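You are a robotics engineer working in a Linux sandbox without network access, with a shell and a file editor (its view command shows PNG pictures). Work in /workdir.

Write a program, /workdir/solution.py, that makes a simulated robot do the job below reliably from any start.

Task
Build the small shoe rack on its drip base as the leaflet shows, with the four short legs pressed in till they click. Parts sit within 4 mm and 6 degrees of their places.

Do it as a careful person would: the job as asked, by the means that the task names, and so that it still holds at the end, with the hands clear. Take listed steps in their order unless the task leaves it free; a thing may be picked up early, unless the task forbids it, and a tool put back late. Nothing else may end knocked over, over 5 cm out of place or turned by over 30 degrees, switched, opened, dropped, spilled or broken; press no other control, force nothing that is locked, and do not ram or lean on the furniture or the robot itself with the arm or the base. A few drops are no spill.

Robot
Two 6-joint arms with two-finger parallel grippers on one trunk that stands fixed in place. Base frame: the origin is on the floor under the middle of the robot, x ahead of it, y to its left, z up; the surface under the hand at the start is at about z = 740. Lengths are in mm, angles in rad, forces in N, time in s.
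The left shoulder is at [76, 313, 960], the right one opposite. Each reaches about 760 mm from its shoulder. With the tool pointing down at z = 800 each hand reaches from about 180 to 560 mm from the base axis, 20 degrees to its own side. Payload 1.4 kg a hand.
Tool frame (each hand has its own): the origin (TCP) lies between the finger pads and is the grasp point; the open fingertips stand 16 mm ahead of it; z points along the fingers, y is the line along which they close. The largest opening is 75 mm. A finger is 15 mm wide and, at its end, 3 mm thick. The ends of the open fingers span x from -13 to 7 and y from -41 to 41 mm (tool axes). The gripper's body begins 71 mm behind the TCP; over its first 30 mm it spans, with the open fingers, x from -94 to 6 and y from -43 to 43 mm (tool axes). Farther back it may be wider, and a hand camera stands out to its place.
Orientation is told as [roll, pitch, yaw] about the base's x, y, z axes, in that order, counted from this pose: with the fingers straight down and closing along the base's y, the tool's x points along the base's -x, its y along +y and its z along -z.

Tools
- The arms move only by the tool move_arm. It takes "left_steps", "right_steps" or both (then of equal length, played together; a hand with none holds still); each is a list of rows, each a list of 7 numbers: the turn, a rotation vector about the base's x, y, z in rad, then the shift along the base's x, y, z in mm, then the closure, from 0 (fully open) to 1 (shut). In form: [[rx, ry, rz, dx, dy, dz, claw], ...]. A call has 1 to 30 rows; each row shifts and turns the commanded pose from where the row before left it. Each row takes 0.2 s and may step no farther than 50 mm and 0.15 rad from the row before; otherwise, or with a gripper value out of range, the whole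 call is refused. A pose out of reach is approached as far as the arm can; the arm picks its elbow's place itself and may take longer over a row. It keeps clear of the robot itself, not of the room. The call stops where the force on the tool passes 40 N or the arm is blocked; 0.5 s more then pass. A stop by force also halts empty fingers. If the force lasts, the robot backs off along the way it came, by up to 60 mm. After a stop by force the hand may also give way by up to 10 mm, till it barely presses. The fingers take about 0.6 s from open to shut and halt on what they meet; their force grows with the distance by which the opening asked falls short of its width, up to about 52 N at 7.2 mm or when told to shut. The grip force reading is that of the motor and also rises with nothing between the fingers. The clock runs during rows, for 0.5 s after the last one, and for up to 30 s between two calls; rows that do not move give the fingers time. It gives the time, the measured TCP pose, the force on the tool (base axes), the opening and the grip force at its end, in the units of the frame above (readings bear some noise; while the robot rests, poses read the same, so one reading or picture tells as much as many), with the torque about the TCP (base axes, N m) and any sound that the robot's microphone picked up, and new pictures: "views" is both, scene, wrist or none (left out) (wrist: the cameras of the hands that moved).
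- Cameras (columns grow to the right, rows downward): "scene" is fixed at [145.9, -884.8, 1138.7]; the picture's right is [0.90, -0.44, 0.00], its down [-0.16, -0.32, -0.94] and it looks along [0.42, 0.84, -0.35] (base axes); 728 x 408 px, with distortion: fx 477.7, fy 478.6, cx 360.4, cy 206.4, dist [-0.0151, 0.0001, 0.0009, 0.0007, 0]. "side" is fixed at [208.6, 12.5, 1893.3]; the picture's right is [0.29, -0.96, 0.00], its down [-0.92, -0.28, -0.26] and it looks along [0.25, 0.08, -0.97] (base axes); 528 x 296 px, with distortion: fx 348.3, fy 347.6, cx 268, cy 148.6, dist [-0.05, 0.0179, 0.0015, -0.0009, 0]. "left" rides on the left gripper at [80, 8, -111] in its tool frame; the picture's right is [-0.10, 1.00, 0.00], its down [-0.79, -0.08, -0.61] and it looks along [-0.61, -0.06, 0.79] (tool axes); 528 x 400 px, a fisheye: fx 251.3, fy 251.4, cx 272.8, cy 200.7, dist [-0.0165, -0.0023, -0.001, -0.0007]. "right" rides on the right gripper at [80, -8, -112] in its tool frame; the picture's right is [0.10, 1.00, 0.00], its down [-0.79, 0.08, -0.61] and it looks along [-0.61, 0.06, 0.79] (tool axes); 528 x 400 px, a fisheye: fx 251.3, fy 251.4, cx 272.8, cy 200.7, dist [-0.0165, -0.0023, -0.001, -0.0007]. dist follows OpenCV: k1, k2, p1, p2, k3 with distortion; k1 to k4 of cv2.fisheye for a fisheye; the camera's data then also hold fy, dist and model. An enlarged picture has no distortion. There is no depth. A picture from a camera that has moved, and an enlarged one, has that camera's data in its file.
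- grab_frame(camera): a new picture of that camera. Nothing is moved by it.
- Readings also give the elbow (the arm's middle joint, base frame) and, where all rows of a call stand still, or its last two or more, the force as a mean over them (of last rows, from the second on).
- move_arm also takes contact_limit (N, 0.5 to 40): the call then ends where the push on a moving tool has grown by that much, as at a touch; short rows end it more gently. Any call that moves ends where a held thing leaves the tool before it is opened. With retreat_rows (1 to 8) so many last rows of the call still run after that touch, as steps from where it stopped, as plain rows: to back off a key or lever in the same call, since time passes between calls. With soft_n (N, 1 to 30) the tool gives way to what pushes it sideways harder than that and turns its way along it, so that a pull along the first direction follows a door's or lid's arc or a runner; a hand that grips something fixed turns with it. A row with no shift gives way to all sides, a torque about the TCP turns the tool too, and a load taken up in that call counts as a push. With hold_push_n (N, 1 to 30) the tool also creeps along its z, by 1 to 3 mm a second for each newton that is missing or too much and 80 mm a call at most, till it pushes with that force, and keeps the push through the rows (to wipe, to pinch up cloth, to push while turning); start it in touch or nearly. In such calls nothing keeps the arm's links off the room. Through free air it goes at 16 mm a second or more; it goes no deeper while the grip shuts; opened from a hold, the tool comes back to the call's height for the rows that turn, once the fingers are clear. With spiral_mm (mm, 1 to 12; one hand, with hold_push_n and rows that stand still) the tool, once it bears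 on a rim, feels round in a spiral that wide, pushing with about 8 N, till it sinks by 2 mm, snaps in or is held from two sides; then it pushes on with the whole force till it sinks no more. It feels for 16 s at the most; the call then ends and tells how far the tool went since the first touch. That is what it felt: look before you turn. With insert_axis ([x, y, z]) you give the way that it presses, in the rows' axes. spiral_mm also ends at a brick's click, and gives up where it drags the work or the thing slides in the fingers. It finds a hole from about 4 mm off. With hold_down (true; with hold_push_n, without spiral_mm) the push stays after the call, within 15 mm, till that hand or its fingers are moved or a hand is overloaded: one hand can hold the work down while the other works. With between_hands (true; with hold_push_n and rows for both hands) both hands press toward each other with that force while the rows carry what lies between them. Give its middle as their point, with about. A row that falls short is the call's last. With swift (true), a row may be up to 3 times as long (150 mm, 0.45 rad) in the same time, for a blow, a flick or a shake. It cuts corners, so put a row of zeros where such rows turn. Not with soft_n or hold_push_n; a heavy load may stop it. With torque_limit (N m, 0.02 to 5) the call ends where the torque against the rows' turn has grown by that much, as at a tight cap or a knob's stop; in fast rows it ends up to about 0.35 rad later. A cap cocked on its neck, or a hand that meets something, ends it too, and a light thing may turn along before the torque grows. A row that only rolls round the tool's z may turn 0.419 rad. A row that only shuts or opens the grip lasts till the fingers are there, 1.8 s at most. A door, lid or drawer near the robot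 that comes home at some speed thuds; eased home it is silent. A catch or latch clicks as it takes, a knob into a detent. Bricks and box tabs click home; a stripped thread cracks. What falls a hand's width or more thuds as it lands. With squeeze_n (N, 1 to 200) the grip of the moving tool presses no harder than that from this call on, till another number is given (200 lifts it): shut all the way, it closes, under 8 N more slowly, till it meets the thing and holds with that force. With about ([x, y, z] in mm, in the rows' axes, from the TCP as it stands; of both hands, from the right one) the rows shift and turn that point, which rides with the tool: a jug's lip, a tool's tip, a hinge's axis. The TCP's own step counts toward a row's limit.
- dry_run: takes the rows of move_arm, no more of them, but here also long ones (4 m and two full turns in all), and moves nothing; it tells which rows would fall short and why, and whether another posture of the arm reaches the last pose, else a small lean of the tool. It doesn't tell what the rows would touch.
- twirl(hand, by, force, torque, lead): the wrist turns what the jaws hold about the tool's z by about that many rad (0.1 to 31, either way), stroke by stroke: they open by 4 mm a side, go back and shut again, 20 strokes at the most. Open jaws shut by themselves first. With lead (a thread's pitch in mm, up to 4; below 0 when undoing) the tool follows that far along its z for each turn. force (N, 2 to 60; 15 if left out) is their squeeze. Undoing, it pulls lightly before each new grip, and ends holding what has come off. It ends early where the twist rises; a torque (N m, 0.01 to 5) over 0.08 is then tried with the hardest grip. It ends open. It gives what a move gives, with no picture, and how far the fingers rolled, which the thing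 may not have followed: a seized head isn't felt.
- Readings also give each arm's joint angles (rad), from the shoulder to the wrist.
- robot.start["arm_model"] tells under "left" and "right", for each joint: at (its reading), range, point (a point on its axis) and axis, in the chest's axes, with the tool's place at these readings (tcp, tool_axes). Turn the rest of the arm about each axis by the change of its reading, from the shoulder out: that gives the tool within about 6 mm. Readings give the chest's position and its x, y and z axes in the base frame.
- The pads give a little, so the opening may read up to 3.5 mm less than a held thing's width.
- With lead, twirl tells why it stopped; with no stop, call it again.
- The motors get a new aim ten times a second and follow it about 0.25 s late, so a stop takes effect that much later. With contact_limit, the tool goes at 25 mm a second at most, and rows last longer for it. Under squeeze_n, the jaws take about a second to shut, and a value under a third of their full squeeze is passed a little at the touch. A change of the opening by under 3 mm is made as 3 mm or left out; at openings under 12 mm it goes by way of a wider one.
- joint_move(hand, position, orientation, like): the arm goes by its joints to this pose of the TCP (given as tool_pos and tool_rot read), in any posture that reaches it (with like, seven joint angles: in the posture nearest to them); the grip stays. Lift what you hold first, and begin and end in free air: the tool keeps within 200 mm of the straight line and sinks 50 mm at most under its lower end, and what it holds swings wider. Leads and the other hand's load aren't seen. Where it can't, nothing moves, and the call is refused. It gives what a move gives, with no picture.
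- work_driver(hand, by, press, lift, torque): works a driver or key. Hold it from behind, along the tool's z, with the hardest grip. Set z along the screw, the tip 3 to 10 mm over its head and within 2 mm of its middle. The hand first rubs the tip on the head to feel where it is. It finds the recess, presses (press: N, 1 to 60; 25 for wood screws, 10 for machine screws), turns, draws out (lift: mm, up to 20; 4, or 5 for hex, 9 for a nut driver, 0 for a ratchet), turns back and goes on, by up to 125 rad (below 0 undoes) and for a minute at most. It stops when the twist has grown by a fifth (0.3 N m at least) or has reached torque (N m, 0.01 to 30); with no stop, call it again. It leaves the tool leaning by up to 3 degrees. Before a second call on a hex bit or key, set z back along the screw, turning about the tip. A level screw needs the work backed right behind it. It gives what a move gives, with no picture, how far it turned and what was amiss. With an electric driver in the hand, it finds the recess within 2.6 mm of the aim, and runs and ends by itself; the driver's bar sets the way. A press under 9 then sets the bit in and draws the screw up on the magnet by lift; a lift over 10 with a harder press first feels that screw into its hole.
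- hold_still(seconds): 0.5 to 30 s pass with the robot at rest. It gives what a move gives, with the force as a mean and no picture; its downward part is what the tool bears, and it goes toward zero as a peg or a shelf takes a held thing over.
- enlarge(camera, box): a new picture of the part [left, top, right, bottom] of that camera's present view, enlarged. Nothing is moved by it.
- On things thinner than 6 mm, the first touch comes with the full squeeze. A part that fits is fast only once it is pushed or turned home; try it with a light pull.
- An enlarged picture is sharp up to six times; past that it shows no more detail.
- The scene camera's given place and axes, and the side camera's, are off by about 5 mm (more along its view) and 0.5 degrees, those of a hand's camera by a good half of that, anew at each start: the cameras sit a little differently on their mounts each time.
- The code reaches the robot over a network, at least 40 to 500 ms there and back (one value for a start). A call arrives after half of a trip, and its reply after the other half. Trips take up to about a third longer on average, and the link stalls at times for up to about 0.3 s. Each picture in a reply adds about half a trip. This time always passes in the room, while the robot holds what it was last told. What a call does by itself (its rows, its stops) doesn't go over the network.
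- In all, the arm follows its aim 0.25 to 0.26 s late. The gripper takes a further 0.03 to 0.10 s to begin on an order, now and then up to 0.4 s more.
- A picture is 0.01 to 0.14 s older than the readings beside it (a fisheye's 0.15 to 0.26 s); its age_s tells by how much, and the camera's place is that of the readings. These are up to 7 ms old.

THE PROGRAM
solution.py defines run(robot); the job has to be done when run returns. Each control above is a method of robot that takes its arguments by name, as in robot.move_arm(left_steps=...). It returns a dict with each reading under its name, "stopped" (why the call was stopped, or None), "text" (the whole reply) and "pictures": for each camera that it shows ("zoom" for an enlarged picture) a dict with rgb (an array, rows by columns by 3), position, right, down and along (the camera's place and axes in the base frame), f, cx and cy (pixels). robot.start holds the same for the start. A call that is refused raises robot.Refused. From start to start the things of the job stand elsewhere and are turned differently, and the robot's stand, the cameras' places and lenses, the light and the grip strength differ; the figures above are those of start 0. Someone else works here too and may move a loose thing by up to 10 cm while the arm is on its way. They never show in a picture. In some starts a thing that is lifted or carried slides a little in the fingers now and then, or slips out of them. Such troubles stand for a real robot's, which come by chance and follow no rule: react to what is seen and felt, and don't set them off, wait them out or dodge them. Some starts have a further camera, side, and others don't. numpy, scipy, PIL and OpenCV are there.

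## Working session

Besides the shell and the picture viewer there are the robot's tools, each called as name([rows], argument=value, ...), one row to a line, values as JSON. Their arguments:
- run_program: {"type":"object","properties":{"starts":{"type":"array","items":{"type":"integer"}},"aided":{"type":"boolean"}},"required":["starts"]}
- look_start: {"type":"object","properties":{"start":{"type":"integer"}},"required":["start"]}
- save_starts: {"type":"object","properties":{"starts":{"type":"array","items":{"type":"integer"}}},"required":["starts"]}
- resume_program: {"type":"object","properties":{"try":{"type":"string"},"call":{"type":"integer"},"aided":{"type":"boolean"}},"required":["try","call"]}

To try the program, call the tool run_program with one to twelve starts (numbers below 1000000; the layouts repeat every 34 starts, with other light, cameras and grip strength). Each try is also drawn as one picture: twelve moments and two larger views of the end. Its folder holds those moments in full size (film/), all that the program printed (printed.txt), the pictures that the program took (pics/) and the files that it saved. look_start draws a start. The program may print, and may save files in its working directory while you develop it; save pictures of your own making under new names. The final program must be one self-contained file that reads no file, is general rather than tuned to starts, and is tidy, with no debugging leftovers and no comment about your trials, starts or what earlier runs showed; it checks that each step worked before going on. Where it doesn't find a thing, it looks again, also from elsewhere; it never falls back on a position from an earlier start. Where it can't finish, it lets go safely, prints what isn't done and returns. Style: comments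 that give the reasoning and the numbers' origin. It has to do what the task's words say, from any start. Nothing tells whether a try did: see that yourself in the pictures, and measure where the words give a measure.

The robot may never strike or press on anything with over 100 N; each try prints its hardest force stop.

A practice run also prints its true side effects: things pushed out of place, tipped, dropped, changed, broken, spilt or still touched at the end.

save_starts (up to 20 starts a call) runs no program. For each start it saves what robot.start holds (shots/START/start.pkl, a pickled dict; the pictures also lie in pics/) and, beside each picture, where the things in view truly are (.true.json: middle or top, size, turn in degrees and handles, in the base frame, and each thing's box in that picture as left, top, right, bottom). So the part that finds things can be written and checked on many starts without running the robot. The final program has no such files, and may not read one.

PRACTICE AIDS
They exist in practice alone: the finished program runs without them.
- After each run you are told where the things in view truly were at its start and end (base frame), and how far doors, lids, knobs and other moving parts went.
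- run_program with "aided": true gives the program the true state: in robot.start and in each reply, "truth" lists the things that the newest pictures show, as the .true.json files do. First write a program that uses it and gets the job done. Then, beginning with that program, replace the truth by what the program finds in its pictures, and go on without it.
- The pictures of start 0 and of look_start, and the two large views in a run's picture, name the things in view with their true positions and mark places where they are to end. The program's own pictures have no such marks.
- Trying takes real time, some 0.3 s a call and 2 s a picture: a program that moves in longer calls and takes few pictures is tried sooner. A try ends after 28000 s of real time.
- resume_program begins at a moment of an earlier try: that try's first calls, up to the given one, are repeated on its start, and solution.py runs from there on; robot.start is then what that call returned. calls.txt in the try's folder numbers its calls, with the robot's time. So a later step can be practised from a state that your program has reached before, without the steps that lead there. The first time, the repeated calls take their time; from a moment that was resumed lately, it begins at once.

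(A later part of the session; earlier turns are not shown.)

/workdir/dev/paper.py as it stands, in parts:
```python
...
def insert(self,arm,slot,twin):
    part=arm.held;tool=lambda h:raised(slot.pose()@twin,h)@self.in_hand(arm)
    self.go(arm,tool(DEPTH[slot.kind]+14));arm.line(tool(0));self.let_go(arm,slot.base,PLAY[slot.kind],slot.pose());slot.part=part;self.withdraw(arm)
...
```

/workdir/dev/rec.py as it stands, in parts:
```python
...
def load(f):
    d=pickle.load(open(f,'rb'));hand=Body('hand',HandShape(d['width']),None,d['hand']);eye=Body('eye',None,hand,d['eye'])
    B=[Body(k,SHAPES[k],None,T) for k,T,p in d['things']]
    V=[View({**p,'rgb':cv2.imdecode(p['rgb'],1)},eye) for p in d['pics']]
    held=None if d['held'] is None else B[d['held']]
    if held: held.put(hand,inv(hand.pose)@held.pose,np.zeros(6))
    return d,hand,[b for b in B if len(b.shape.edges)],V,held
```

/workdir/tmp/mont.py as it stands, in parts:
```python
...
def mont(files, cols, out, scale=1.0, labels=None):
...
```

```bash
cd /workdir; for f in dev/dbg.py dev/wrap.py dev/hooks.py dev/stub_job.py dev/paper.py dev/rec.py dev/t16.py dev/lay.py tmp/mont.py; do echo "#### $f"; cat $f; done; ls runs; ls shots/0 shots/0/pics
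```

```text
#### dev/dbg.py
import sys,glob,pickle,time,os
sys.path[:0]=['/workdir/tmp']
for _f in sorted(glob.glob('/workdir/src/[a-z]_*.py')): exec(compile(open(_f).read(),_f,'exec'))
from mont import mont
np.set_printoptions(precision=2,suppress=True,linewidth=170)
D6=np.array([1,1,1,1/DEG,1/DEG,1/DEG])
def overlay(view,bodies,others,scale=2,gamma=0.7):
    im=cv2.resize((255*(view.lens['rgb']/255.)**gamma).astype(np.uint8)[:,:,::-1],None,fx=scale,fy=scale,interpolation=cv2.INTER_CUBIC)
    s=Samples(view,bodies,others)
    for u,k in zip(s.pixels,s.owner): cv2.circle(im,tuple(((u*scale+(scale-1)/2)*16).astype(int)),14,[(0,0,255),(0,255,0),(255,0,255),(0,255,255),(255,255,0),(255,0,0)][k%6],-1,cv2.LINE_AA,4)
    return im
#### dev/wrap.py
from dbg import *
import json, traceback
def truth_things(s):
    T={}
    for f in glob.glob(f'/workdir/shots/{s%34}/pics/*.true.json'):
        for t in json.load(open(f))['things']: T[(t['name'],tuple(t['centre']))]=t
    T=list(T.values());B=[];mk=lambda k,p,T,sg=None:B.append(Body(k,SHAPES[k],p,T,sg)) or B[-1]
    get=lambda n:[t for t in T if t['name']==n]
    t=get('drip base')[0];mk('base',None,on_table(*t['centre'][:2],t['yaw']*DEG),STANDING)
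    for t in get('side bar'): mk('bar',None,on_table(*t['centre'][:2],t['yaw']*DEG),STANDING)
    P=np.array([t['centre'][:2] for t in get('long post')]);h=np.array(get('hoop handle')[0]['centre'][:2]);d=unit(P.mean(0)-h)
    H=mk('holder',None,on_table(*(P.mean(0)-90*d),np.arctan2(d[1],d[0])),STANDING);mk('leaflet',H,np.eye(4))
    for y in np.linspace(-70,70,4):
        mk('leg',H,shift(-90,y,6),spread(.3,.3,0,1,1,0));mk('post',H,shift(90,y,6),spread(.3,.3,0,1,1,0))
    for x in (-35,30): mk('handle',H,shift(x,0,6),spread(.5,.5,0,0,1,.3))
    R=get('shelf rod');c=np.mean([t['centre'] for t in R],0);rest=mk('rest',None,on_table(*c[:2],R[0]['yaw']*DEG+np.pi/2),STANDING)
    for k in range(6): mk('rod',rest,shift((k-2.5)*38,0,23),spread(.5,1.5,0,0,0,.1))
    return B
def init_truth(job,s):
    job.things=truth_things(s);job.base=job.things[0]
    job.front=min(apply(b.pose,b.shape.balls[:,:3])[:,0].min() for b in job.things if b.kind=='bar')-20
def gdesc(g):
    return f'{g[:3,3].round(0)} z{g[:3,2].round(2)}'
Job.note=lambda self,k,c,side,g,h:print(f'== {k} cost {c:.1f} {side} {gdesc(g)}', '' if h is None else (f'HANDOVER {gdesc(h[0])} {gdesc(h[2])}' if isinstance(h,tuple) and h else f'-> {h[:2,3].round(0)} {yaw_of(h)/DEG:.0f}' if not isinstance(h,tuple) else 'NONE'),flush=True)
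#### dev/hooks.py
import os
os.environ['OMP_NUM_THREADS']=os.environ['OPENBLAS_NUM_THREADS']='1'
from wrap import *
import re
cv2.setNumThreads(1)
S=dict(n=0,calls=0,t=0)
class Spy:
    def __init__(s,r): s.r=r;s.start=r.start;s.Refused=r.Refused
    def __getattr__(s,k):
        def f(**kw):
            S['calls']+=1;r=getattr(s.r,k)(**kw)
            if 'time' in r: S['t']=r['time']
            odd=[l for l in r['text'].split('\n') if not re.match(r'(time|left|right|chest|stops so|truth|picture|\s*$)',l)]
            if odd and k=='move_arm': print(f"   [{S['calls']}] !!",' | '.join(odd)[:400])
            return r
        return f
def hook(cls,name):
    def deco(g):
        f=getattr(cls,name);setattr(cls,name,lambda self,*a,**k:g(f,self,*a,**k))
    return deco
@hook(Job,'look')
def _(f,self,arm,focus=(),close=(),**k):
    P=arm.pose.copy();before={b:b.pose.copy() for b in list(focus)+[self.base]};g=arm.grip.rel.copy();t0=time.time()
    r=f(self,arm,focus,close,**k);S['n']+=1
    print(f"  [{S['calls']}] look{S['n']} {arm.side[0]} d",(way(P,arm.pose)*D6).round(1),' '.join(f"{b.kind}:{r.get(b,-1):.2f}{(untwist(inv(T)@b.pose)*D6).round(1)}".replace('  ',' ') for b,T in before.items()),
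          f"held {r.get(arm.held,-1):.2f} {(untwist(arm.grip.rel)*D6).round(1)}" if arm.held else '',flush=True)
    os.makedirs('ov',exist_ok=True)
    if S.get('keep',1):
        idx={b:i for i,b in enumerate(self.things)}
        pickle.dump(dict(side=arm.side,hand=arm.pose,eye=arm.eye.rel,width=arm.width,q=arm.q,held=idx.get(arm.held),focus=[idx.get(b) for b in focus],
            things=[(b.kind,b.pose,idx.get(b.parent)) for b in self.things],pics=[{**v.lens,'rgb':cv2.imencode('.png',v.lens['rgb'])[1]} for v in self.views]),open(f"ov/{S['n']:03d}.pkl",'wb'))
    for i,v in enumerate(self.views): cv2.imwrite(f"ov/{S['n']:03d}_{i}.jpg",overlay(v,[b for b in self.screens if b.kind!='hand'],self.screens,1.5 if i==0 else 1.1),[cv2.IMWRITE_JPEG_QUALITY,90])
    return r
@hook(Arm,'line')
def _(f,self,T,*a,**k):
    f(self,T,*a,**k);r=self.reply
    print(f"    [{S['calls']}] line {self.side[0]}",T[:3,3].round(1),'err',(way(T,self.pose)*D6).round(1),'F',np.round(r[self.side+'_ft_force'],0),k.get('force',''))
@hook(Arm,'shake')
def _(f,self,T,*a,**k):
    f(self,T,*a,**k);r=self.reply
    print(f"    [{S['calls']}] shake {self.side[0]}",T[:3,3].round(1),'err',(way(T,self.pose)*D6).round(1),'F',np.round(r[self.side+'_ft_force'],0),a)
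@hook(Arm,'set_opening')
def _(f,self,o):
    P=self.pose.copy();f(self,o);print(f"    [{S['calls']}] open {self.side[0]} {o:.0f} -> {self.width}",(way(P,self.pose)*D6).round(1))
@hook(Job,'go')
def _(f,self,arm,T):
    f(self,arm,T);print(f"    [{S['calls']}] go {arm.side[0]}",T[:3,3].round(1),'err',(way(T,arm.pose)*D6).round(1),'q',arm.q,'t',S['t'])
@hook(Job,'let_go')
def _(f,self,arm,parent,sigma,place=None):
    print('  LET GO part at',(inv(self.base.pose)@arm.held.pose)[:3,3],'place',(inv(self.base.pose)@place)[:3,3] if place is not None else '');f(self,arm,parent,sigma,place)
def start_number(): return int(os.getcwd().split('start')[-1])
def checkpoint(job):
    os.makedirs('ck',exist_ok=True)
    r=job.robot;keep=[(a,a.reply) for a in job.arms];v=job.__dict__.pop('views',None)
    job.robot=None
    for a in job.arms: a.robot=None;a.reply={k:x for k,x in a.reply.items() if k!='pictures'}
    pickle.dump((job,S),open(f"ck/{S['calls']:04d}_{S['t']:.1f}.pkl",'wb'))
    job.robot=r;job.views=v
    for a,rep in keep: a.robot=r;a.reply=rep
    print(f"CHECKPOINT call {S['calls']} t {S['t']} cpu {time.process_time():.0f}",flush=True)
def restore(robot):
    t=robot.start['time']
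    if not t: return None
    f=sorted(glob.glob(f'/workdir/runs/*_start{start_number()}/ck/*_{t:.1f}.pkl'))[-1];print('RESTORE',f)
    job,s=pickle.load(open(f,'rb'));S.update(s);job.robot=Spy(robot)
    for a in job.arms: a.robot=job.robot
    for b in job.things:
        if b.kind in SHAPES: b.shape=SHAPES[b.kind]
    return job
@hook(Job,'fill')
def _(f,self,*a,**k):
    checkpoint(self);f(self,*a,**k)
#### dev/stub_job.py
import sys;sys.path.insert(0,'/workdir/dev')
from hooks import *
def run(robot):
    try:
        job=restore(robot)
        if job is None:
            job=Job(Spy(robot));init_truth(job,start_number())
            for arm in job.arms: job.look(arm)
        job.build();msg='DONE'
    except Exception as e: traceback.print_exc(file=sys.stdout);msg=repr(e)
    print(' '*2600+msg)
#### dev/paper.py
from wrap import *
class Fake:
    Refused=KeyError
    def __init__(s,start):
        s.start=pickle.load(open(f'/workdir/shots/{start}/start.pkl','rb'));s.r={k:v for k,v in s.start.items() if k!='pictures'};s.T={h:read_pose(s.r,h) for h in SIDE};s.t=0;s.n=0
    def move_arm(s,**kw):
        for h in SIDE:
            for row in kw.get(h+'_steps',[]):
                s.T[h]=moved(s.T[h],np.r_[row[3:6],row[:3]]);s.t+=.2;w=75.5*(1-row[6])
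                s.r[h+'_grip_width']=w if w>1 else s.last[h]-2*MARGIN-1
                if w>1: s.last={**getattr(s,'last',{}),h:w}
            s.r[h+'_tool_pos']=s.T[h][:3,3].copy();s.r[h+'_tool_rot']=Rotation.from_matrix(s.T[h][:3,:3]@DOWN).as_euler('xyz')
        s.t+=.7;s.n+=1
        return dict(s.r)
Arm.FRICTION=np.zeros(6);Arm.STIFFNESS=np.full(6,1e12)
Job.look=lambda self,arm,focus=(),close=():{b:1 for b in self.things}
def insert(self,arm,slot,twin):
    part=arm.held;tool=lambda h:raised(slot.pose()@twin,h)@self.in_hand(arm)
    self.go(arm,tool(DEPTH[slot.kind]+14));arm.line(tool(0));self.let_go(arm,slot.base,PLAY[slot.kind],slot.pose());slot.part=part;self.withdraw(arm)
Job.insert=insert
if __name__=='__main__':
    starts=[int(a) for a in sys.argv[1:]] or range(34)
    for s in starts:
        costs=[]
        if len(starts)>2: Job.note=lambda self,k,c,side,g,h:costs.append(f"{k[0]}{side[0].upper()}{'*' if h is not None else ''}{c:.0f}")
        R=Fake(s);job=Job(R);init_truth(job,s);t0=time.time()
        try: job.build();res='ok'
        except Trouble as e: res=str(e)
        print(s,' '.join(costs),res,f'{time.time()-t0:.0f}s sim {R.t:.0f} calls {R.n}',flush=True)
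#### dev/rec.py
from dbg import *
def load(f):
    d=pickle.load(open(f,'rb'));hand=Body('hand',HandShape(d['width']),None,d['hand']);eye=Body('eye',None,hand,d['eye'])
    B=[Body(k,SHAPES[k],None,T) for k,T,p in d['things']]
    V=[View({**p,'rgb':cv2.imdecode(p['rgb'],1)},eye) for p in d['pics']]
    held=None if d['held'] is None else B[d['held']]
    if held: held.put(hand,inv(hand.pose)@held.pose,np.zeros(6))
    return d,hand,[b for b in B if len(b.shape.edges)],V,held
#### dev/t16.py
from rec import *
old={};exec(open('/workdir/src/a_geom.py').read()+open('/workdir/src/b_shapes.py').read()+open('/workdir/tmp/c_vision_old.py').read(),old)
files=sorted(glob.glob('/workdir/runs/016_*/ov/*.pkl'))[int(sys.argv[1])::8];rng=np.random.default_rng(1);res=[];tt=np.zeros(2)
for f in files:
    d,hand,B,V,held=load(f);world=[b for b in B if b is not held];T0=hand.rel.copy();out=[]
    for n in range(3):
        T=T0@twist(rng.normal(0,1,6)*spread(2.5,2.5,2.5,.7,.7,.7))
        for m,L in enumerate((old['locate'],locate)):
            hand.put(None,T,spread(3,3,3,.9,.9,.9));t=time.time();sc,_=L(V[:1],world,B+[hand],[hand]);tt[m]+=time.time()-t
            out.append((sum(h for h,_ in sc.values()),hand.rel.copy(),m))
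    best=max(out,key=lambda o:o[0]);e=[norm(way(best[1],o[1])[:3]) for o in out];e0=norm(way(best[1],T0)[:3])
    res.append(e+[e0])
    if max(e[1::2])>1.5: print(f[14:],np.round(e,1),round(e0,1),[int(o[0]) for o in out])
res=np.array(res);print(len(res),'old bad',(res[:,0:6:2]>1.5).mean(),'new bad',(res[:,1:6:2]>1.5).mean(),'recorded bad',(res[:,6]>1.5).mean(),tt/len(res)/3)
#### dev/lay.py
from t5 import *
def draw(B,s='',sc=0.3,extra=()):
    im=np.full((int(900*sc),int(1300*sc),3),255,np.uint8)
    P=lambda p:(np.array([(650-p[...,1])*sc,(900-p[...,0])*sc]).T).astype(np.int32)
    for h in SIDE:
        for r in (490,610,690): cv2.circle(im,tuple(P(arm_foot(h)).tolist()),int(r*sc),(255,200,200) if h=='left' else (200,230,200),1)
    for b in list(B)+list(extra):
        lo,hi=b.shape.low,b.shape.high
        c=apply(b.pose,[[lo[0],lo[1],0],[hi[0],lo[1],0],[hi[0],hi[1],0],[lo[0],hi[1],0]])
        col={'base':(160,80,0),'bar':(0,0,0),'holder':(0,120,200)}.get(b.kind,(100,100,100))
        if b in extra: col=(255,0,255)
        cv2.polylines(im,[P(c)],True,col,1)
        if b.kind=='bar': cv2.line(im,*map(tuple,P(apply(b.pose,[[0,0,0],[30,0,0]])).tolist()),(0,0,255),2)
    cv2.putText(im,str(s),(3,16),0,0.6,(0,0,0),1);cv2.rectangle(im,(0,0),im.shape[1::-1],(0,0,0))
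    return im
if __name__=='__main__':
    mont([draw(scene_from_truth(s),s,0.25) for s in range(34)],6,'/workdir/tmp/a.png')
#### tmp/mont.py
import cv2, numpy as np, sys
def mont(files, cols, out, scale=1.0, labels=None):
    ims=[cv2.imread(f) if isinstance(f,str) else f for f in files]
    h=max(i.shape[0] for i in ims); w=max(i.shape[1] for i in ims)
    rows=(len(ims)+cols-1)//cols
    M=np.zeros((rows*h,cols*w,3),np.uint8)
    for k,i in enumerate(ims):
        i=i.copy()
        if labels: cv2.putText(i,str(labels[k]),(5,18),0,0.6,(0,255,255),2)
        M[(k//cols)*h:(k//cols)*h+i.shape[0],(k%cols)*w:(k%cols)*w+i.shape[1]]=i
    if scale!=1: M=cv2.resize(M,None,fx=scale,fy=scale,interpolation=cv2.INTER_AREA if scale<1 else cv2.INTER_CUBIC)
    cv2.imwrite(out,M)
if __name__=='__main__':
    out=sys.argv[1]; cols=int(sys.argv[2]); sc=float(sys.argv[3])
    mont(sys.argv[4:],cols,out,sc,[f.split('/')[-1][:-4] for f in sys.argv[4:]])
003_start7
004_start0
005_start0
006_start0
007_start18
007_start25
007_start8
008_start0
009_start0
010_start0
011_start8
012_start8
013_start8
014_start3
014_start8
015_start1
015_start15
015_start28
015_start4
015_start5
015_start7
016_start1
016_start15
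016_start28
016_start4
016_start5
016_start7
017_start7
018_start7
019_start7
020_start1
020_start38
020_start5
shots/0:
pics
start.pkl

shots/0/pics:
000_left.json
000_left.png
000_left.true.json
000_right.json
000_right.png
000_right.true.json
000_scene.json
000_scene.png
000_scene.true.json
000_side.json
000_side.png
000_side.true.json
```

```bash
cd /workdir; head -c 3000 tmp/layouts.txt; echo; python3 dev/lay.py 2>&1 | head -50; cat shots/0/pics/000_scene.true.json | head -c 2500
```

```text
0 L [309.7, 540.5, 957.1] R [317.1, -95.2, 955.3] chest [-0.0, 0.0, 960.1] {'scene': ((408, 728), 477.7), 'right': ((400, 528), 251.3), 'left': ((400, 528), 251.3), 'side': ((296, 528), 348.3)}
    scene [ 145.9 -884.8 1138.7] side [ 208.6   12.5 1893.3]
     drip base [((527, 20, 754), -86)] [360.0, 190.0, 28.0]
     hoop handle [((498, 335, 784), -6)] [15.0, 161.0, 76.0]
     long post [((629, 392, 811), -96), ((624, 346, 811), -96), ((620, 299, 811), -96), ((615, 253, 811), -96)] [12.0, 12.0, 130.0]
     shelf rod [((493, -248, 763), -12), ((485, -285, 763), -12), ((477, -322, 763), -12), ((470, -359, 763), -12), ((462, -397, 763), -12), ((454, -434, 763), -12)] [317.0, 10.0, 10.0]
     side bar [((331, 347, 762), 16), ((288, -42, 762), -165), ((366, 104, 762), -168), ((371, -113, 762), 16)] [23.0, 163.0, 44.0]
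1 L [231.2, 501.8, 988.8] R [322.2, -83.2, 955.4] chest [-0.0, 0.0, 959.9] {'scene': ((408, 728), 442.2), 'right': ((400, 528), 251.3), 'left': ((400, 528), 251.3), 'side': ((296, 528), 338.4)}
    scene [ 539.3  985.8 1290.2] side [ 166.7  -89.7 1844.7]
     drip base [((512, 48, 754), -90)] [360.0, 190.0, 28.0]
     hoop handle [((411, 402, 784), -18)] [15.0, 161.0, 76.0]
     long post [((551, 430, 811), -108), ((537, 386, 811), -108), ((523, 341, 811), -108), ((509, 297, 811), -108)] [12.0, 12.0, 130.0]
     shelf rod [((480, -183, 763), -3), ((478, -221, 763), -3), ((476, -259, 763), -3), ((475, -297, 763), -3), ((473, -335, 763), -3), ((471, -373, 763), -3)] [317.0, 10.0, 10.0]
     side bar [((301, 145, 762), -175), ((289, -35, 762), -173), ((386, 157, 762), -177), ((369, -23, 762), 6)] [23.0, 163.0, 44.0]
2 L [314.1, 111.1, 956.0] R [349.0, -183.7, 954.8] chest [0.1, 0.0, 960.0] {'scene': ((408, 728), 541.1), 'right': ((400, 528), 251.3), 'left': ((400, 528), 251.3), 'side': ((296, 528), 291.2)}
    scene [ 240.9  847.2 1106.3] side [ 445.    19.9 2257.4]
     drip base [((465, -115, 754), -88)] [360.0, 190.0, 28.0]
     hoop handle [((410, 260, 784), -6)] [15.0, 161.0, 76.0]
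     long post [((541, 318, 811), -96), ((536, 271, 811), -96), ((532, 225, 811), -96), ((528, 178, 811), -96)] [12.0, 12.0, 130.0]
     shelf rod [((447, -380, 763), -2), ((445, -418, 763), -2), ((444, -456, 763), -2), ((442, -494, 763), -2), ((440, -532, 763), -2), ((439, -570, 763), -2)] [317.0, 10.0, 10.0]
     side bar [((222, 32, 762), -7), ((239, -324, 762), 174), ((295, -13, 762), 170), ((314, -227, 762), -8)] [23.0, 163.0, 44.0]
3 L [327.5, 522.4, 957.2] R [263.1, -461.2, 1017.2] chest [-0.3, -0.2, 960.0] {'scene': ((408, 728), 541.1), 'right': ((400, 528), 251.3), 'left': ((400, 528), 251.3), 'side': ((296, 528), 313.6)}
    scene [-572.5 1861.4 1558.5] side [ 371.1  157.7 1911.4]
     drip base [((700, -23, 754), -81)] [360.0, 190.0, 28.0]
     hoop handle [((542, 303, 784), 14)] [15.0, 161.0, 76.0]
     long post [((647, 401, 811), -76), ((658, 356, 811), -76), ((669, 311, 811), -76), ((680, 265, 811), -76)] [12.0, 12.0, 130.0]
     shelf rod [(
{"time_s": 0.0, "things": [{"name": "drip base", "centre": [527.0, 20.0, 754.0], "size": [360.0, 190.0, 28.0], "yaw": -86.0, "tilt": 0, "foot_top_z": [740.0, 768.0], "box": [262, 182, 415, 262]}, {"name": "long post", "centre": [629.0, 392.0, 811.0], "size": [12.0, 12.0, 130.0], "yaw": -96.0, "tilt": 0, "foot_top_z": [746.0, 876.0], "box": [309, 125, 315, 165]}, {"name": "long post", "centre": [624.0, 346.0, 811.0], "size": [12.0, 12.0, 130.0], "yaw": -96.0, "tilt": 0, "foot_top_z": [746.0, 876.0], "box": [314, 128, 319, 169]}, {"name": "long post", "centre": [620.0, 299.0, 811.0], "size": [12.0, 12.0, 130.0], "yaw": -96.0, "tilt": 0, "foot_top_z": [746.0, 876.0], "box": [318, 131, 324, 173]}, {"name": "long post", "centre": [615.0, 253.0, 811.0], "size": [12.0, 12.0, 130.0], "yaw": -96.0, "tilt": 0, "foot_top_z": [746.0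, 876.0], "box": [324, 135, 329, 178]}, {"name": "side bar", "centre": [331.0, 347.0, 762.0], "size": [23.0, 163.0, 44.0], "yaw": 16.0, "tilt": 0, "foot_top_z": [740.0, 784.0], "box": [194, 168, 231, 198]}, {"name": "side bar", "centre": [288.0, -42.0, 762.0], "size": [23.0, 163.0, 44.0], "yaw": -165.0, "tilt": 0, "foot_top_z": [740.0, 784.0], "box": [203, 218, 253, 268]}, {"name": "shelf rod", "centre": [493.0, -248.0, 763.0], "size": [317.0, 10.0, 10.0], "yaw": -12.0, "tilt": 9, "foot_top_z": [757.0, 769.0], "box": [281, 251, 463, 279]}, {"name": "shelf rod", "centre": [485.0, -285.0, 763.0], "size": [317.0, 10.0, 10.0], "yaw": -12.0, "tilt": 9, "foot_top_z": [757.0, 769.0], "box": [283, 261, 472, 291]}, {"name": "shelf rod", "centre": [477.0, -322.0, 763.0], "size": [317.0, 10.0, 10.0], "yaw": -12.0, "tilt": 9, "foot_top_z": [757.0, 769.0], "box": [286, 271, 484, 304]}, {"name": "side bar", "centre": [366.0, 104.0, 762.0], "size": [23.0, 163.0, 44.0], "yaw": -168.0, "tilt": 0, "foot_top_z": [740.0, 784.0], "box": [230, 191, 270, 230]}, {"name": "side bar", "centre": [371.0, -113.0, 762.0], "size": [23.0, 163.0, 44.0], "yaw": 16.0, "tilt": 0, "foot_top_z": [740.0, 784.0], "box": [254, 224, 311, 271]}, {"name": "shelf rod", "centre": [470.0, -359.0, 763.0], "size": [317.0, 10.0, 10.0], "yaw": -12.0, "tilt": 9, "foot_top_z": [757.0, 769.0], "box": [289, 282, 495, 318]}, {"name": "shelf rod", "centre": [462.0, -397.0, 763.0], "size": [317.0, 10.0, 10.0], "yaw": -12.0, "tilt": 9, "foot_top_z": [757.0, 769.0], "box": [292, 295, 509, 334]}, {"name": "shelf rod", "centre": [454.0, -434.0, 763.0], "size": [317.0, 10.0, 10.0], "yaw": -12.0, "tilt"
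```

View /workdir/tmp/a.png

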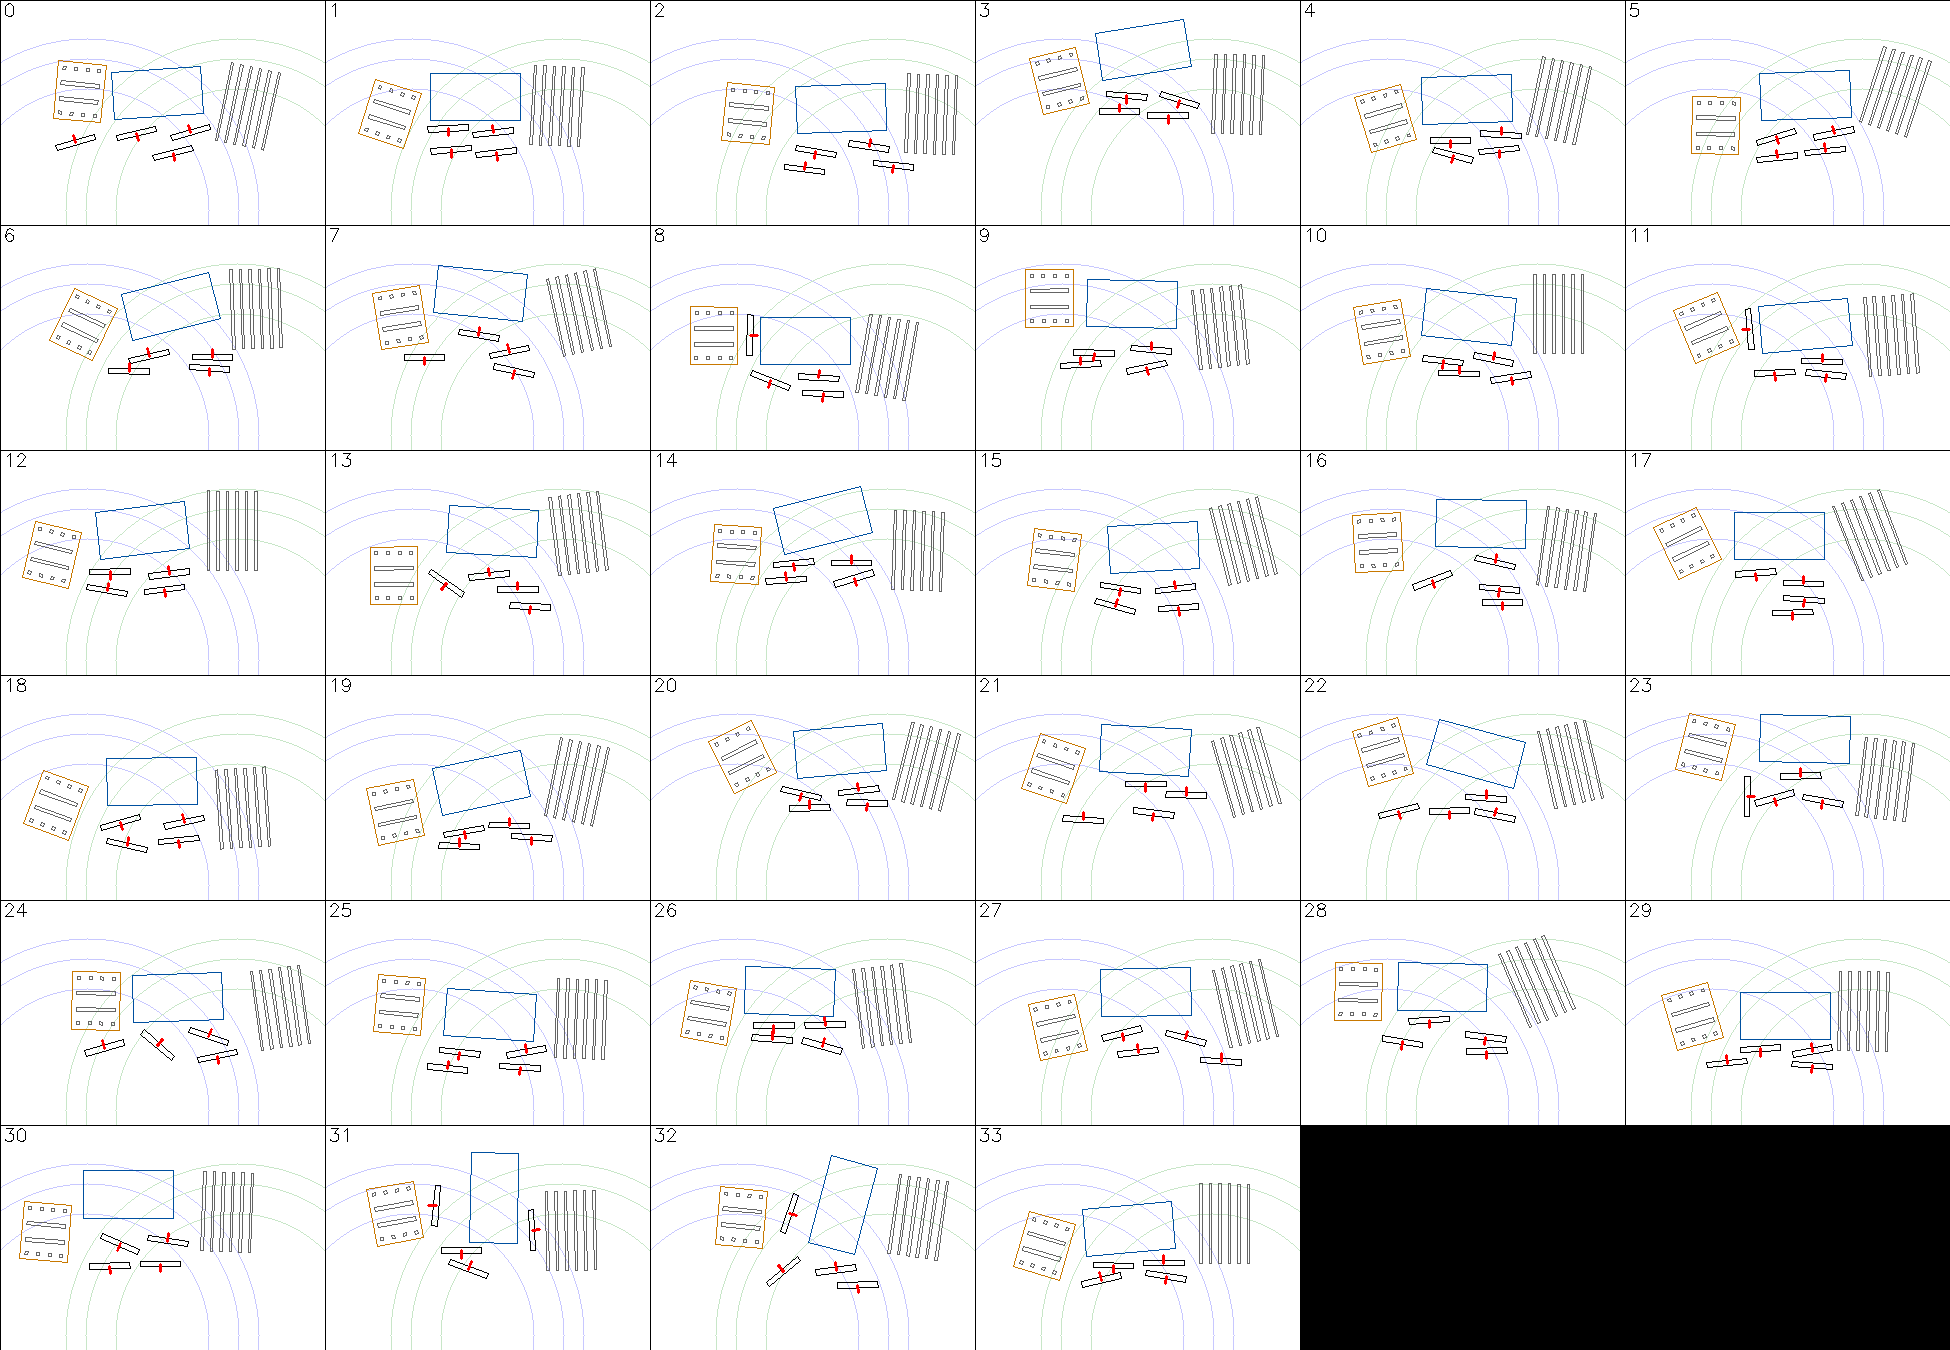

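```bash
cd /workdir; python3 tmp/mont.py tmp/b.png 2 1 start0/pics/000_scene.png start0/pics/000_side.png start0/pics/000_left.png start0/pics/000_right.png; ls runs/016_start1 runs/016_start1/film; grep -n "CHECKPOINT\|PLACED\|^==" runs/016_start1/printed.txt | head -90
```

```text
runs/016_start1:
calls.txt
ck
film
film.png
ov
pics
printed.txt
solution.py

runs/016_start1/film:
00_0s.png
01_44s.png
02_82s.png
03_126s.png
04_190s.png
05_268s.png
06_380s.png
07_525s.png
08_729s.png
09_853s.png
10_1000s.png
11_1131s.png
3:CHECKPOINT call 2 t 0 cpu 1
4:== leg cost 1.4 left [ 0.  0. 42.] z[ 0.77  0.   -0.64] 
34:PLACED leg [ 0.02  0.01  0.8  -0.09  0.22 -0.  ] [-154.98   70.01    8.8 ]
35:CHECKPOINT call 34 t 69.2 cpu 3
36:== leg cost 1.1 left [ 0.  0. 42.] z[ 0.77  0.   -0.64] 
63:PLACED leg [ 0.    0.01  0.23  0.14  0.02 -0.  ] [155.    70.01   8.23]
64:CHECKPOINT call 63 t 132.3 cpu 6
65:== leg cost 0.9 left [ 0.  0. 42.] z[ 0.5   0.   -0.87] 
89:PLACED leg [ 0.05 -0.01  0.09  0.11  0.09 -0.  ] [-154.95  -70.01    8.09]
90:CHECKPOINT call 89 t 184.7 cpu 8
91:== leg cost 1.0 left [ 0.  0. 42.] z[ 0.5   0.   -0.87] 
114:PLACED leg [ 0.    0.    0.12  0.13  0.02 -0.  ] [155.   -70.     8.12]
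115:CHECKPOINT call 114 t 234.0 cpu 9
116:== bar cost 0.8 left [ 0.  0. 27.] z[ 0.    0.5  -0.87] 
138:PLACED bar [-0.06  0.45 -1.88 -0.19  0.68  0.12] [-154.94    0.51   47.78]
139:CHECKPOINT call 138 t 280.7 cpu 11
140:== bar cost 0.9 right [ 0.  0. 27.] z[ 0.   -0.5  -0.87] 
163:PLACED bar [-0.27 -0.95 -0.51  0.09  0.24 -0.07] [155.07   0.96  47.44]
164:CHECKPOINT call 163 t 333.6 cpu 12
165:== rod cost 0.7 right [-0. -1.  3.] z[ 0.    0.5  -0.87] 
191:PLACED rod [-1.07  0.08  1.73  0.17 -0.    0.08] [ 0.51 41.56 78.85]
192:CHECKPOINT call 192 t 391.1 cpu 14
193:== rod cost 0.8 right [-0. -1.  3.] z[ 0.    0.5  -0.87] 
215:PLACED rod [-0.96  0.02  1.34  0.07 -0.    0.03] [-0.71  1.43 78.22]
216:CHECKPOINT call 216 t 441.6 cpu 16
217:== rod cost 0.7 right [-0. -1.  3.] z[ 0.    0.5  -0.87] 
243:PLACED rod [-1.53  0.11  6.14 -0.18 -0.   -0.59] [ -0.89 -38.13  82.67]
244:CHECKPOINT call 245 t 499.9 cpu 19
245:== post cost 1.2 left [ 0.  0. 94.] z[ 0.77  0.   -0.64] 
268:PLACED post [-0.09  0.4   0.05 -0.5  -0.06  0.05] [-156.7    67.4    72.28]
269:CHECKPOINT call 270 t 551.3 cpu 20
270:== post cost 1.1 left [ 0.  0. 94.] z[ 0.87  0.   -0.5 ] 
292:PLACED post [ 0.22 -0.3  -0.19  0.51 -0.37 -0.  ] [154.93  70.45  72.21]
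293:CHECKPOINT call 295 t 605.9 cpu 22
294:== post cost 0.6 left [ 0.  0. 94.] z[ 0.5   0.   -0.87] 
315:PLACED post [-0.4  -0.68  2.17 -1.23  0.79  0.03] [-154.34  -69.04   73.21]
316:CHECKPOINT call 318 t 651.4 cpu 24
317:== post cost 0.6 left [ 0.  0. 94.] z[ 0.64  0.   -0.77] 
339:PLACED post [-0.04 -0.    1.61  0.05  0.05  0.15] [156.86 -66.36  75.82]
340:CHECKPOINT call 342 t 703.5 cpu 25
341:== bar cost 1.5 left [ 0. 20. 27.] z[ 0.    0.34 -0.94] 
371:PLACED bar [-0.4  -1.87  0.89  0.01  1.   -0.69] [-155.48   -2.13  183.21]
372:CHECKPOINT call 376 t 770.2 cpu 28
373:== bar cost 2.7 left [ 0. 40. 27.] z[ 0.   -0.77 -0.64] 
403:PLACED bar [ 0.23  1.29 -0.83 -0.02  0.61  0.11] [156.35  -3.57 181.72]
404:CHECKPOINT call 412 t 846.3 cpu 30
405:== rod cost 1.1 right [ -0. -22.   3.] z[ 0.    0.5  -0.87] 
429:PLACED rod [ 0.12  0.31 10.95 -0.31  0.   -0.71] [  0.06  39.3  221.82]
430:CHECKPOINT call 439 t 908.4 cpu 32
431:== rod cost 1.4 right [-0. -2.  2.] z[ 0.    0.64 -0.77] 
453:PLACED rod [-1.54 -0.01 -8.66  0.02  0.    0.21] [  0.69   1.19 202.12]
454:CHECKPOINT call 465 t 962.3 cpu 34
455:== rod cost 1.4 right [-0. -1.  3.] z[ 0.    0.5  -0.87] 
476:PLACED rod [-1.53  0.08 10.58 -0.04  0.   -0.49] [  0.58 -38.85 221.27]
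477:CHECKPOINT call 489 t 1011.0 cpu 36
478:== handle cost 0.8 left [ 0.  0. 67.] z[ 0.    0.5  -0.87] 
501:PLACED handle [ 0.14 -0.99  2.59 -0.25 -0.26  0.08] [-154.79   -0.24  208.39]
502:CHECKPOINT call 514 t 1064.7 cpu 38
503:== handle cost 2.2 left [ 0.  0. 67.] z[ 0.13  0.87 -0.48] 
526:PLACED handle [-0.04 -1.56 -1.34  0.32  0.43  0.27] [156.08   0.14 206.4 ]
```

View /workdir/tmp/b.png

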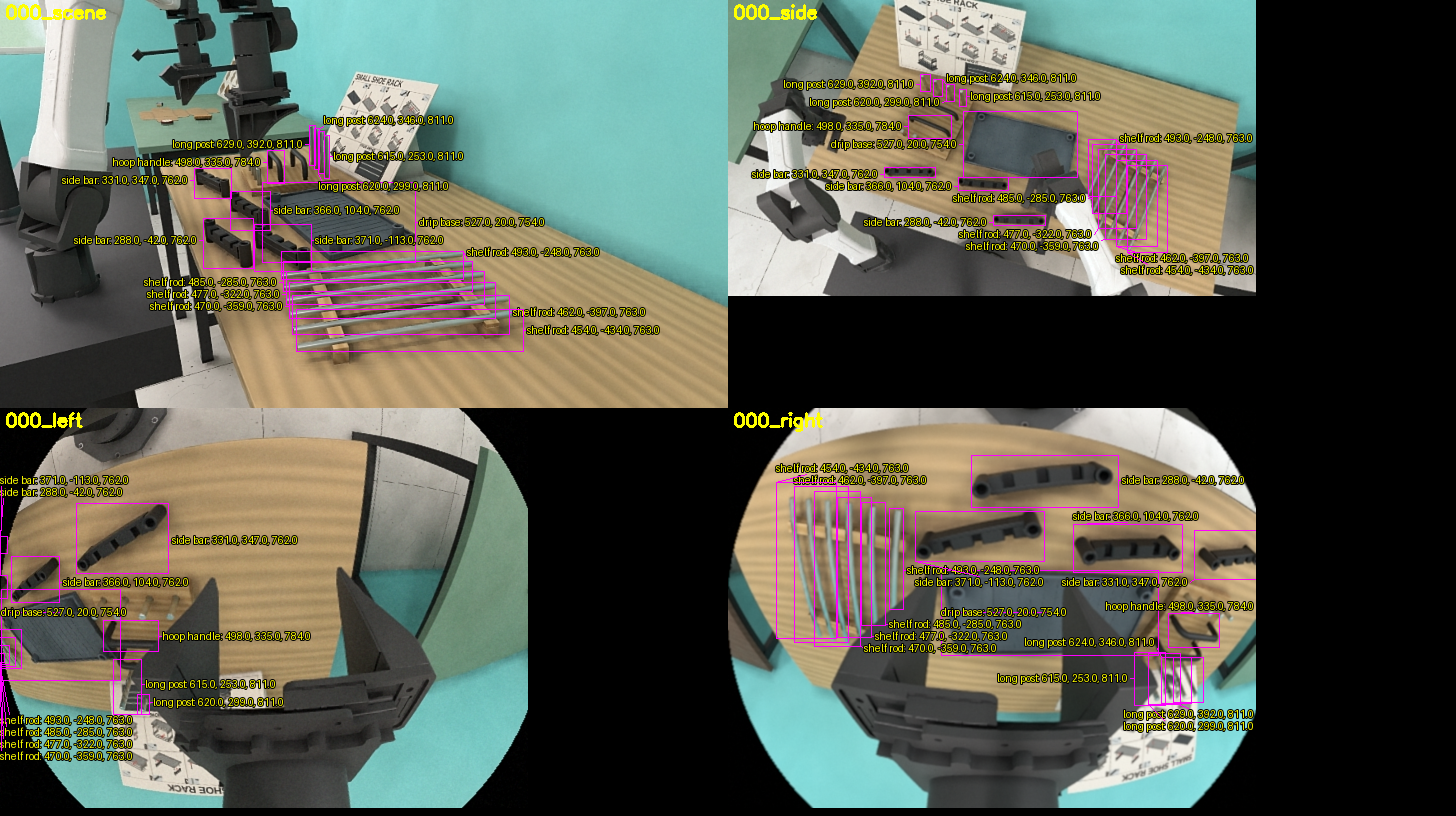

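```bash
cd /workdir/dev; export OMP_NUM_THREADS=1 OPENBLAS_NUM_THREADS=1; python3 -c "
from rec import *
fs=sorted(glob.glob('/workdir/runs/016_start1/ov/*.pkl'))
n=0
for f in fs[::9]:
    d,hand,B,V,held=load(f)
    if len(V)>1:
        a,b=V[0].lens,V[1].lens
        print(f[-7:],b['rgb'].shape,round(b['f']),b.get('fy'),b['cx'],b['cy'],np.round(np.subtract(a['along'],b['along']),3),np.round(np.subtract(a['right'],b['right']),3),b.get('model'))
        n+=1
print(b.keys())
"; grep -h "enlarge" /workdir/runs/016_start1/calls.txt | head -3; grep -h "look" /workdir/runs/016_start28/printed.txt | tail -5; grep -h "look" /workdir/runs/016_start1/printed.txt | sed -n '20,40p'
```

```text
010.pkl (528, 528, 3) 813 None 282.6 457.4 [0. 0. 0.] [0. 0. 0.] None
037.pkl (528, 528, 3) 123 None 263.8 263.8 [-0.  0.  0.] [0. 0. 0.] None
046.pkl (528, 528, 3) 123 None 263.8 263.8 [0. 0. 0.] [ 0.  0. -0.] None
073.pkl (528, 528, 3) 347 None 295.2 441.7 [0. 0. 0.] [0. 0. 0.] None
082.pkl (528, 528, 3) 966 None 276.1 433.3 [ 0.  0. -0.] [0. 0. 0.] None
091.pkl (528, 528, 3) 123 None 263.8 263.8 [ 0.  0. -0.] [0. 0. 0.] None
dict_keys(['position', 'right', 'down', 'along', 'f', 'cx', 'cy', 'age_s', 'rgb'])
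16 33.4 s enlarge
30 64.2 s enlarge
47 99.9 s enlarge
  [132] look26 l d [ 0.2 -1.7 -0.1  0.1  0.2 -0.1] leg:0.83[ 0.1 -0.2 1.2 0.1 -0.1 0.1] leg:-1.00[-0.3 -0.2 -0. -0.  0.  0.1] base:0.79[-0.1 0.1 0.  0.  0.  0.1] held 0.68 [-0.7  0.1  1.7  0.4 -0.4  0.3]
  [135] look27 l d [ 0.1 -1.4 -0.1 -0.1  0.1 -0. ] leg:0.91[-0.1 -0.  0.3 0.1 0.  0. ] leg:-1.00[-0.2 -0. -0. -0.  0.  0. ] base:0.78[-0.1 0.  0.  0.  0.  0. ] held 0.70 [-0.8  0.2  1.8  0.3 -0.4  0.2]
  [144] look28 l d [ 0.4  1.  -0.6  0.   0.2  0.2] leg:-1.00[ 0.4 -0.2 0.  0.1 -0. -0. ] leg:-1.00[ 0.5 -0.2 0.  0. -0. -0. ] base:0.83[ 0.5 -0.3 0.  0.  0. -0. ] held 0.70 [-0.7  0.3  1.3  0.2 -0.2  0.3]
  [148] look29 l d [-0.2 -0.8 -0.5  0.  -0.1  0. ] bar:0.81[-0.2 -0.1 -0.1 -0.3 0. -0.3] leg:-1.00[-0.1 0.5 -0. -0. -0. -0.1] leg:-1.00[ 0.1 0.5 -0.  0. -0. -0.1] base:0.79[ 0.  0.3 0.  0.  0. -0.1] 
  [152] look30 r d [-0.6 -2.9  5.4 -0.5 -2.1 -0.5] bar:0.27[-0.2 -0.3 0.  0.  0.  0.1] base:0.84[ 0.2 -0.1 0.  0.  0. -0. ] 
  [101] look20 l d [-0.1 -0.2 -0.1  0.   0.  -0.1] base:0.84[-0.3 0.7 0.  0.  0. -0.2] held 0.88 [-0.4  0.1 -1.6 -0.3  0.4  0.2]
  [110] look21 l d [ 0.7  0.7 -0.  -0.1 -0.   0.1] base:0.79[-0.4 -0.2 0.  0.  0.  0.1] held 0.86 [-0.3  0.1 -2.  -0.2  0.5  0.1]
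  [114] look22 l d [-0.6 -0.  -0.6  0.   0.  -0.1] leg:0.84[ 0.6 0.2 -0.7 0.1 0.  0. ] base:0.84[0.6 0.1 0. 0. 0. 0. ] 
  [117] look23 l d [-0.6  1.1 -2.1  0.1 -0.1  0.3] bar:0.79[-0.3 -0.7 0.  0.  0. -0. ] base:0.80[-0.3 0.1 0.  0.  0.  0.1] 
  [125] look24 l d [-0.2 -1.9  0.7 -0.2  0.2 -0.2] leg:0.69[-0.5 -0.5 2.4 -0.2 0.2 0. ] leg:-1.00[-0.6 -0.5 -0. -0. -0.  0. ] base:0.81[-0.5 -0.4 0.  0.  0.  0. ] held 0.67 [ 2.2 -0.1 -0.2  0.1  0.4 -0.2]
  [128] look25 l d [ 0.2 -0.9 -0.  -0.   0.1  0. ] leg:0.79[-0.1 -0.4 0.  0.1 -0.3 0.1] leg:-1.00[-0.3 -0.4 -0. -0. -0.  0.1] base:0.82[-0.2 -0.2 0.  0.  0.  0.1] held 0.70 [ 2.2  0.  -0.5  0.1  0.2 -0.1]
  [134] look26 l d [ 0.1 -0.1 -0.6 -0.1  0.1 -0.1] leg:-1.00[-0. -0.1 -0.  0. -0.1 0. ] leg:-1.00[-0.1 -0.1 -0. -0. -0.  0. ] base:0.85[-0. -0. 0. 0. 0. 0.] held 0.73 [ 2.1  0.1 -0.6  0.1  0.1 -0.2]
  [138] look27 l d [-0.   1.6  0.   0.  -0.1  0.2] bar:0.81[ 0.4 0.6 -0.2 -0.2 0.7 0. ] leg:-1.00[ 0.3 0.2 -0. -0.  0. -0.1] leg:-1.00[ 0.6 0.2 0.  0.  0. -0.1] base:0.86[ 0.5 -0.1 0.  0.  0. -0.1] 
  [142] look28 r d [ 1.9 -5.  -3.4 -1.3  0.5  0. ] bar:0.78[-0.4 -0.  0.  0.  0. -0. ] base:0.71[-0.1 0.1 0.  0.  0.  0.1] 
  [147] look29 r d [ 0.5  6.9 -0.6 -0.2  0.8  0. ] leg:0.84[ 1.  0.  0.6 -0.1 -0.4 -0. ] leg:-1.00[ 1.1 0.  0.  0. -0. -0. ] base:0.80[ 1.1 0.1 0.  0.  0. -0. ] held 0.71 [ 1.1  0.  -0.3 -0.4  0.2  0.6]
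  [151] look30 r d [ 0.7 -0.8  0.6  0.   0.1 -0.3] leg:0.84[-0.2 -0. -1.1 -0.2 0.2 -0.2] leg:-1.00[ 0.4 -0.  0.  0. -0. -0.2] base:0.80[ 0.1 0.5 0.  0.  0. -0.2] held 0.69 [ 1.2  0.1 -0.5 -0.6  0.   0.7]
  [159] look31 r d [ 1.2 -1.3 -0.2 -0.1 -0.  -0.2] leg:0.94[-0.  0.  0. -0. -0.1 -0. ] leg:-1.00[ 0. 0. -0. 0. -0. -0.] base:0.81[ 0.  0.1 0.  0.  0. -0. ] held 0.68 [ 1.1  0.2 -0.7 -0.8 -0.   0.7]
  [163] look32 r d [ 0.6 -0.5  0.  -0.1  0.1 -0. ] bar:0.80[-0. -1.2 -0.2 0.1 0.2 0.1] leg:-1.00[ 0.  0.2 0.  0. -0.1 0.2] leg:-1.00[-0.5 0.2 -0. -0.  0.  0.2] base:0.82[-0.2 -0.4 0.  0.  0.  0.2] 
  [166] look33 r d [ 2.6  5.8 -0.2  0.5 -0.  -0. ] rod:0.84[0. 0.1 0. 0. 0. 0. ] base:0.80[0.2 0.1 0. 0. 0. 0.1] 
  [171] look34 r d [ 1.6 -0.4  2.7  0.   0.   0.3] bar:0.81[-0.5 -0.2 2.  0.2 0.1 0.1] bar:-1.00[ 0.4 -0.  0. -0.  0.  0.1] base:0.87[-0.4 -0.2 0.  0.  0.  0.1] held 0.77 [ 1.5 -0.1  1.5  0.1  0.7  0.1]
  [174] look35 r d [-0.4  0.7 -2.4  0.2  0.4  0. ] bar:0.81[ 0.7 -0.2 -0.6 -0.  0.2 -0.1] bar:-1.00[-0.7 0.1 -0.  0. -0. -0.1] base:0.81[ 0.7 0.1 0.  0.  0. -0.1] held 0.79 [ 2.9 -0.1  3.7  0.1 -0.8  0.2]
  [178] look36 r d [-1.   1.2 -1.3  0.   0.2  0.2] bar:0.71[ 0.3 0.2 -0.3 -0.1 0.1 -0.1] bar:-1.00[-0.3 0.1 -0.  0. -0. -0.1] base:0.89[ 0.3 0.  0.  0.  0. -0.1] held 0.81 [ 3.4  0.   4.8  0.1 -1.4  0.2]
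  [188] look37 r d [-0.5  0.5 -1.2 -0.1  0.2  0.1] bar:0.76[ 0.1 0.1 -0.1 -0.2 0.1 -0. ] bar:-1.00[-0.1 -0.1 -0.  0. -0. -0. ] base:0.89[ 0.1 0.2 0.  0.  0. -0. ] held 0.77 [ 4.2  0.1  6.2  0.2 -1.5  0.3]
  [192] look38 r d [-1.9  1.7 -0.3  0.2  0.   0.2] rod:0.62[-0.5 0.1 7.7 0.2 0.  0.2] bar:0.86[-0.2 -0.9 0.3 0.2 0.5 0.1] bar:-1.00[ 0.  0.2 -0. -0.  0.  0. ] base:0.89[-0. -0.3 0.  0.  0.  0. ] 
  [194] look39 r d [ 0.9 -0.3  0.4 -0.2 -0.  -0. ] rod:0.68[-0.2 -0.1 0.  0.  0.  0. ] base:0.82[-0. -0.1 0.  0.  0.  0. ] 
  [199] look40 r d [ 0.4 -1.  -0.1  0.2 -0.1 -0.2] bar:0.79[-1.4 -0.1 -0.7 -0.2 -0.2 0.1] bar:-1.00[ 0.2 -0.1 0. -0.  0.  0.1] base:0.86[-0.2 0.  0.  0.  0.  0.1] held 0.81 [ 2.8 -0.1  2.9  0.1 -0.6  0.2]
```

save_starts(starts=[34,35,36,37,38,39,68,69,70,71,102,103])

```text
shots/34: start.pkl, pics/000_scene.true.json, pics/000_right.true.json, pics/000_left.true.json, pics/000_side.true.json
shots/35: start.pkl, pics/000_scene.true.json, pics/000_right.true.json, pics/000_left.true.json, pics/000_side.true.json
shots/36: start.pkl, pics/000_scene.true.json, pics/000_right.true.json, pics/000_left.true.json, pics/000_side.true.json
shots/37: start.pkl, pics/000_scene.true.json, pics/000_right.true.json, pics/000_left.true.json, pics/000_side.true.json
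shots/38: start.pkl, pics/000_scene.true.json, pics/000_right.true.json, pics/000_left.true.json, pics/000_side.true.json
shots/39: start.pkl, pics/000_scene.true.json, pics/000_right.true.json, pics/000_left.true.json, pics/000_side.true.json
shots/68: start.pkl, pics/000_scene.true.json, pics/000_right.true.json, pics/000_left.true.json, pics/000_side.true.json
shots/69: start.pkl, pics/000_scene.true.json, pics/000_right.true.json, pics/000_left.true.json, pics/000_side.true.json
shots/70: start.pkl, pics/000_scene.true.json, pics/000_right.true.json, pics/000_left.true.json, pics/000_side.true.json
shots/71: start.pkl, pics/000_scene.true.json, pics/000_right.true.json, pics/000_left.true.json, pics/000_side.true.json
shots/102: start.pkl, pics/000_scene.true.json, pics/000_right.true.json, pics/000_left.true.json, pics/000_side.true.json
shots/103: start.pkl, pics/000_scene.true.json, pics/000_right.true.json, pics/000_left.true.json, pics/000_side.true.json
```

```bash
cd /workdir; python3 -c "
import sys;sys.path.insert(0,'tmp')
from mont import mont
import pickle,cv2
S=[0,34,68,102,1,35,69,103,2,36,70,3,37,71,4,38]
ims=[]
for s in S:
    d=pickle.load(open(f'shots/{s}/start.pkl','rb'));ims.append(cv2.resize(d['pictures']['scene']['rgb'][:,:,::-1],(400,224),interpolation=cv2.INTER_AREA))
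mont(ims,4,'tmp/a.png',1,S)
ims=[]
S=list(range(34))+[34,35]
for s in S:
    d=pickle.load(open(f'shots/{s}/start.pkl','rb'));ims.append(cv2.resize(d['pictures']['right']['rgb'][:,:,::-1],(264,200),interpolation=cv2.INTER_AREA))
mont(ims,6,'tmp/b.png',1,S)
"
```

```text
(no output)
```

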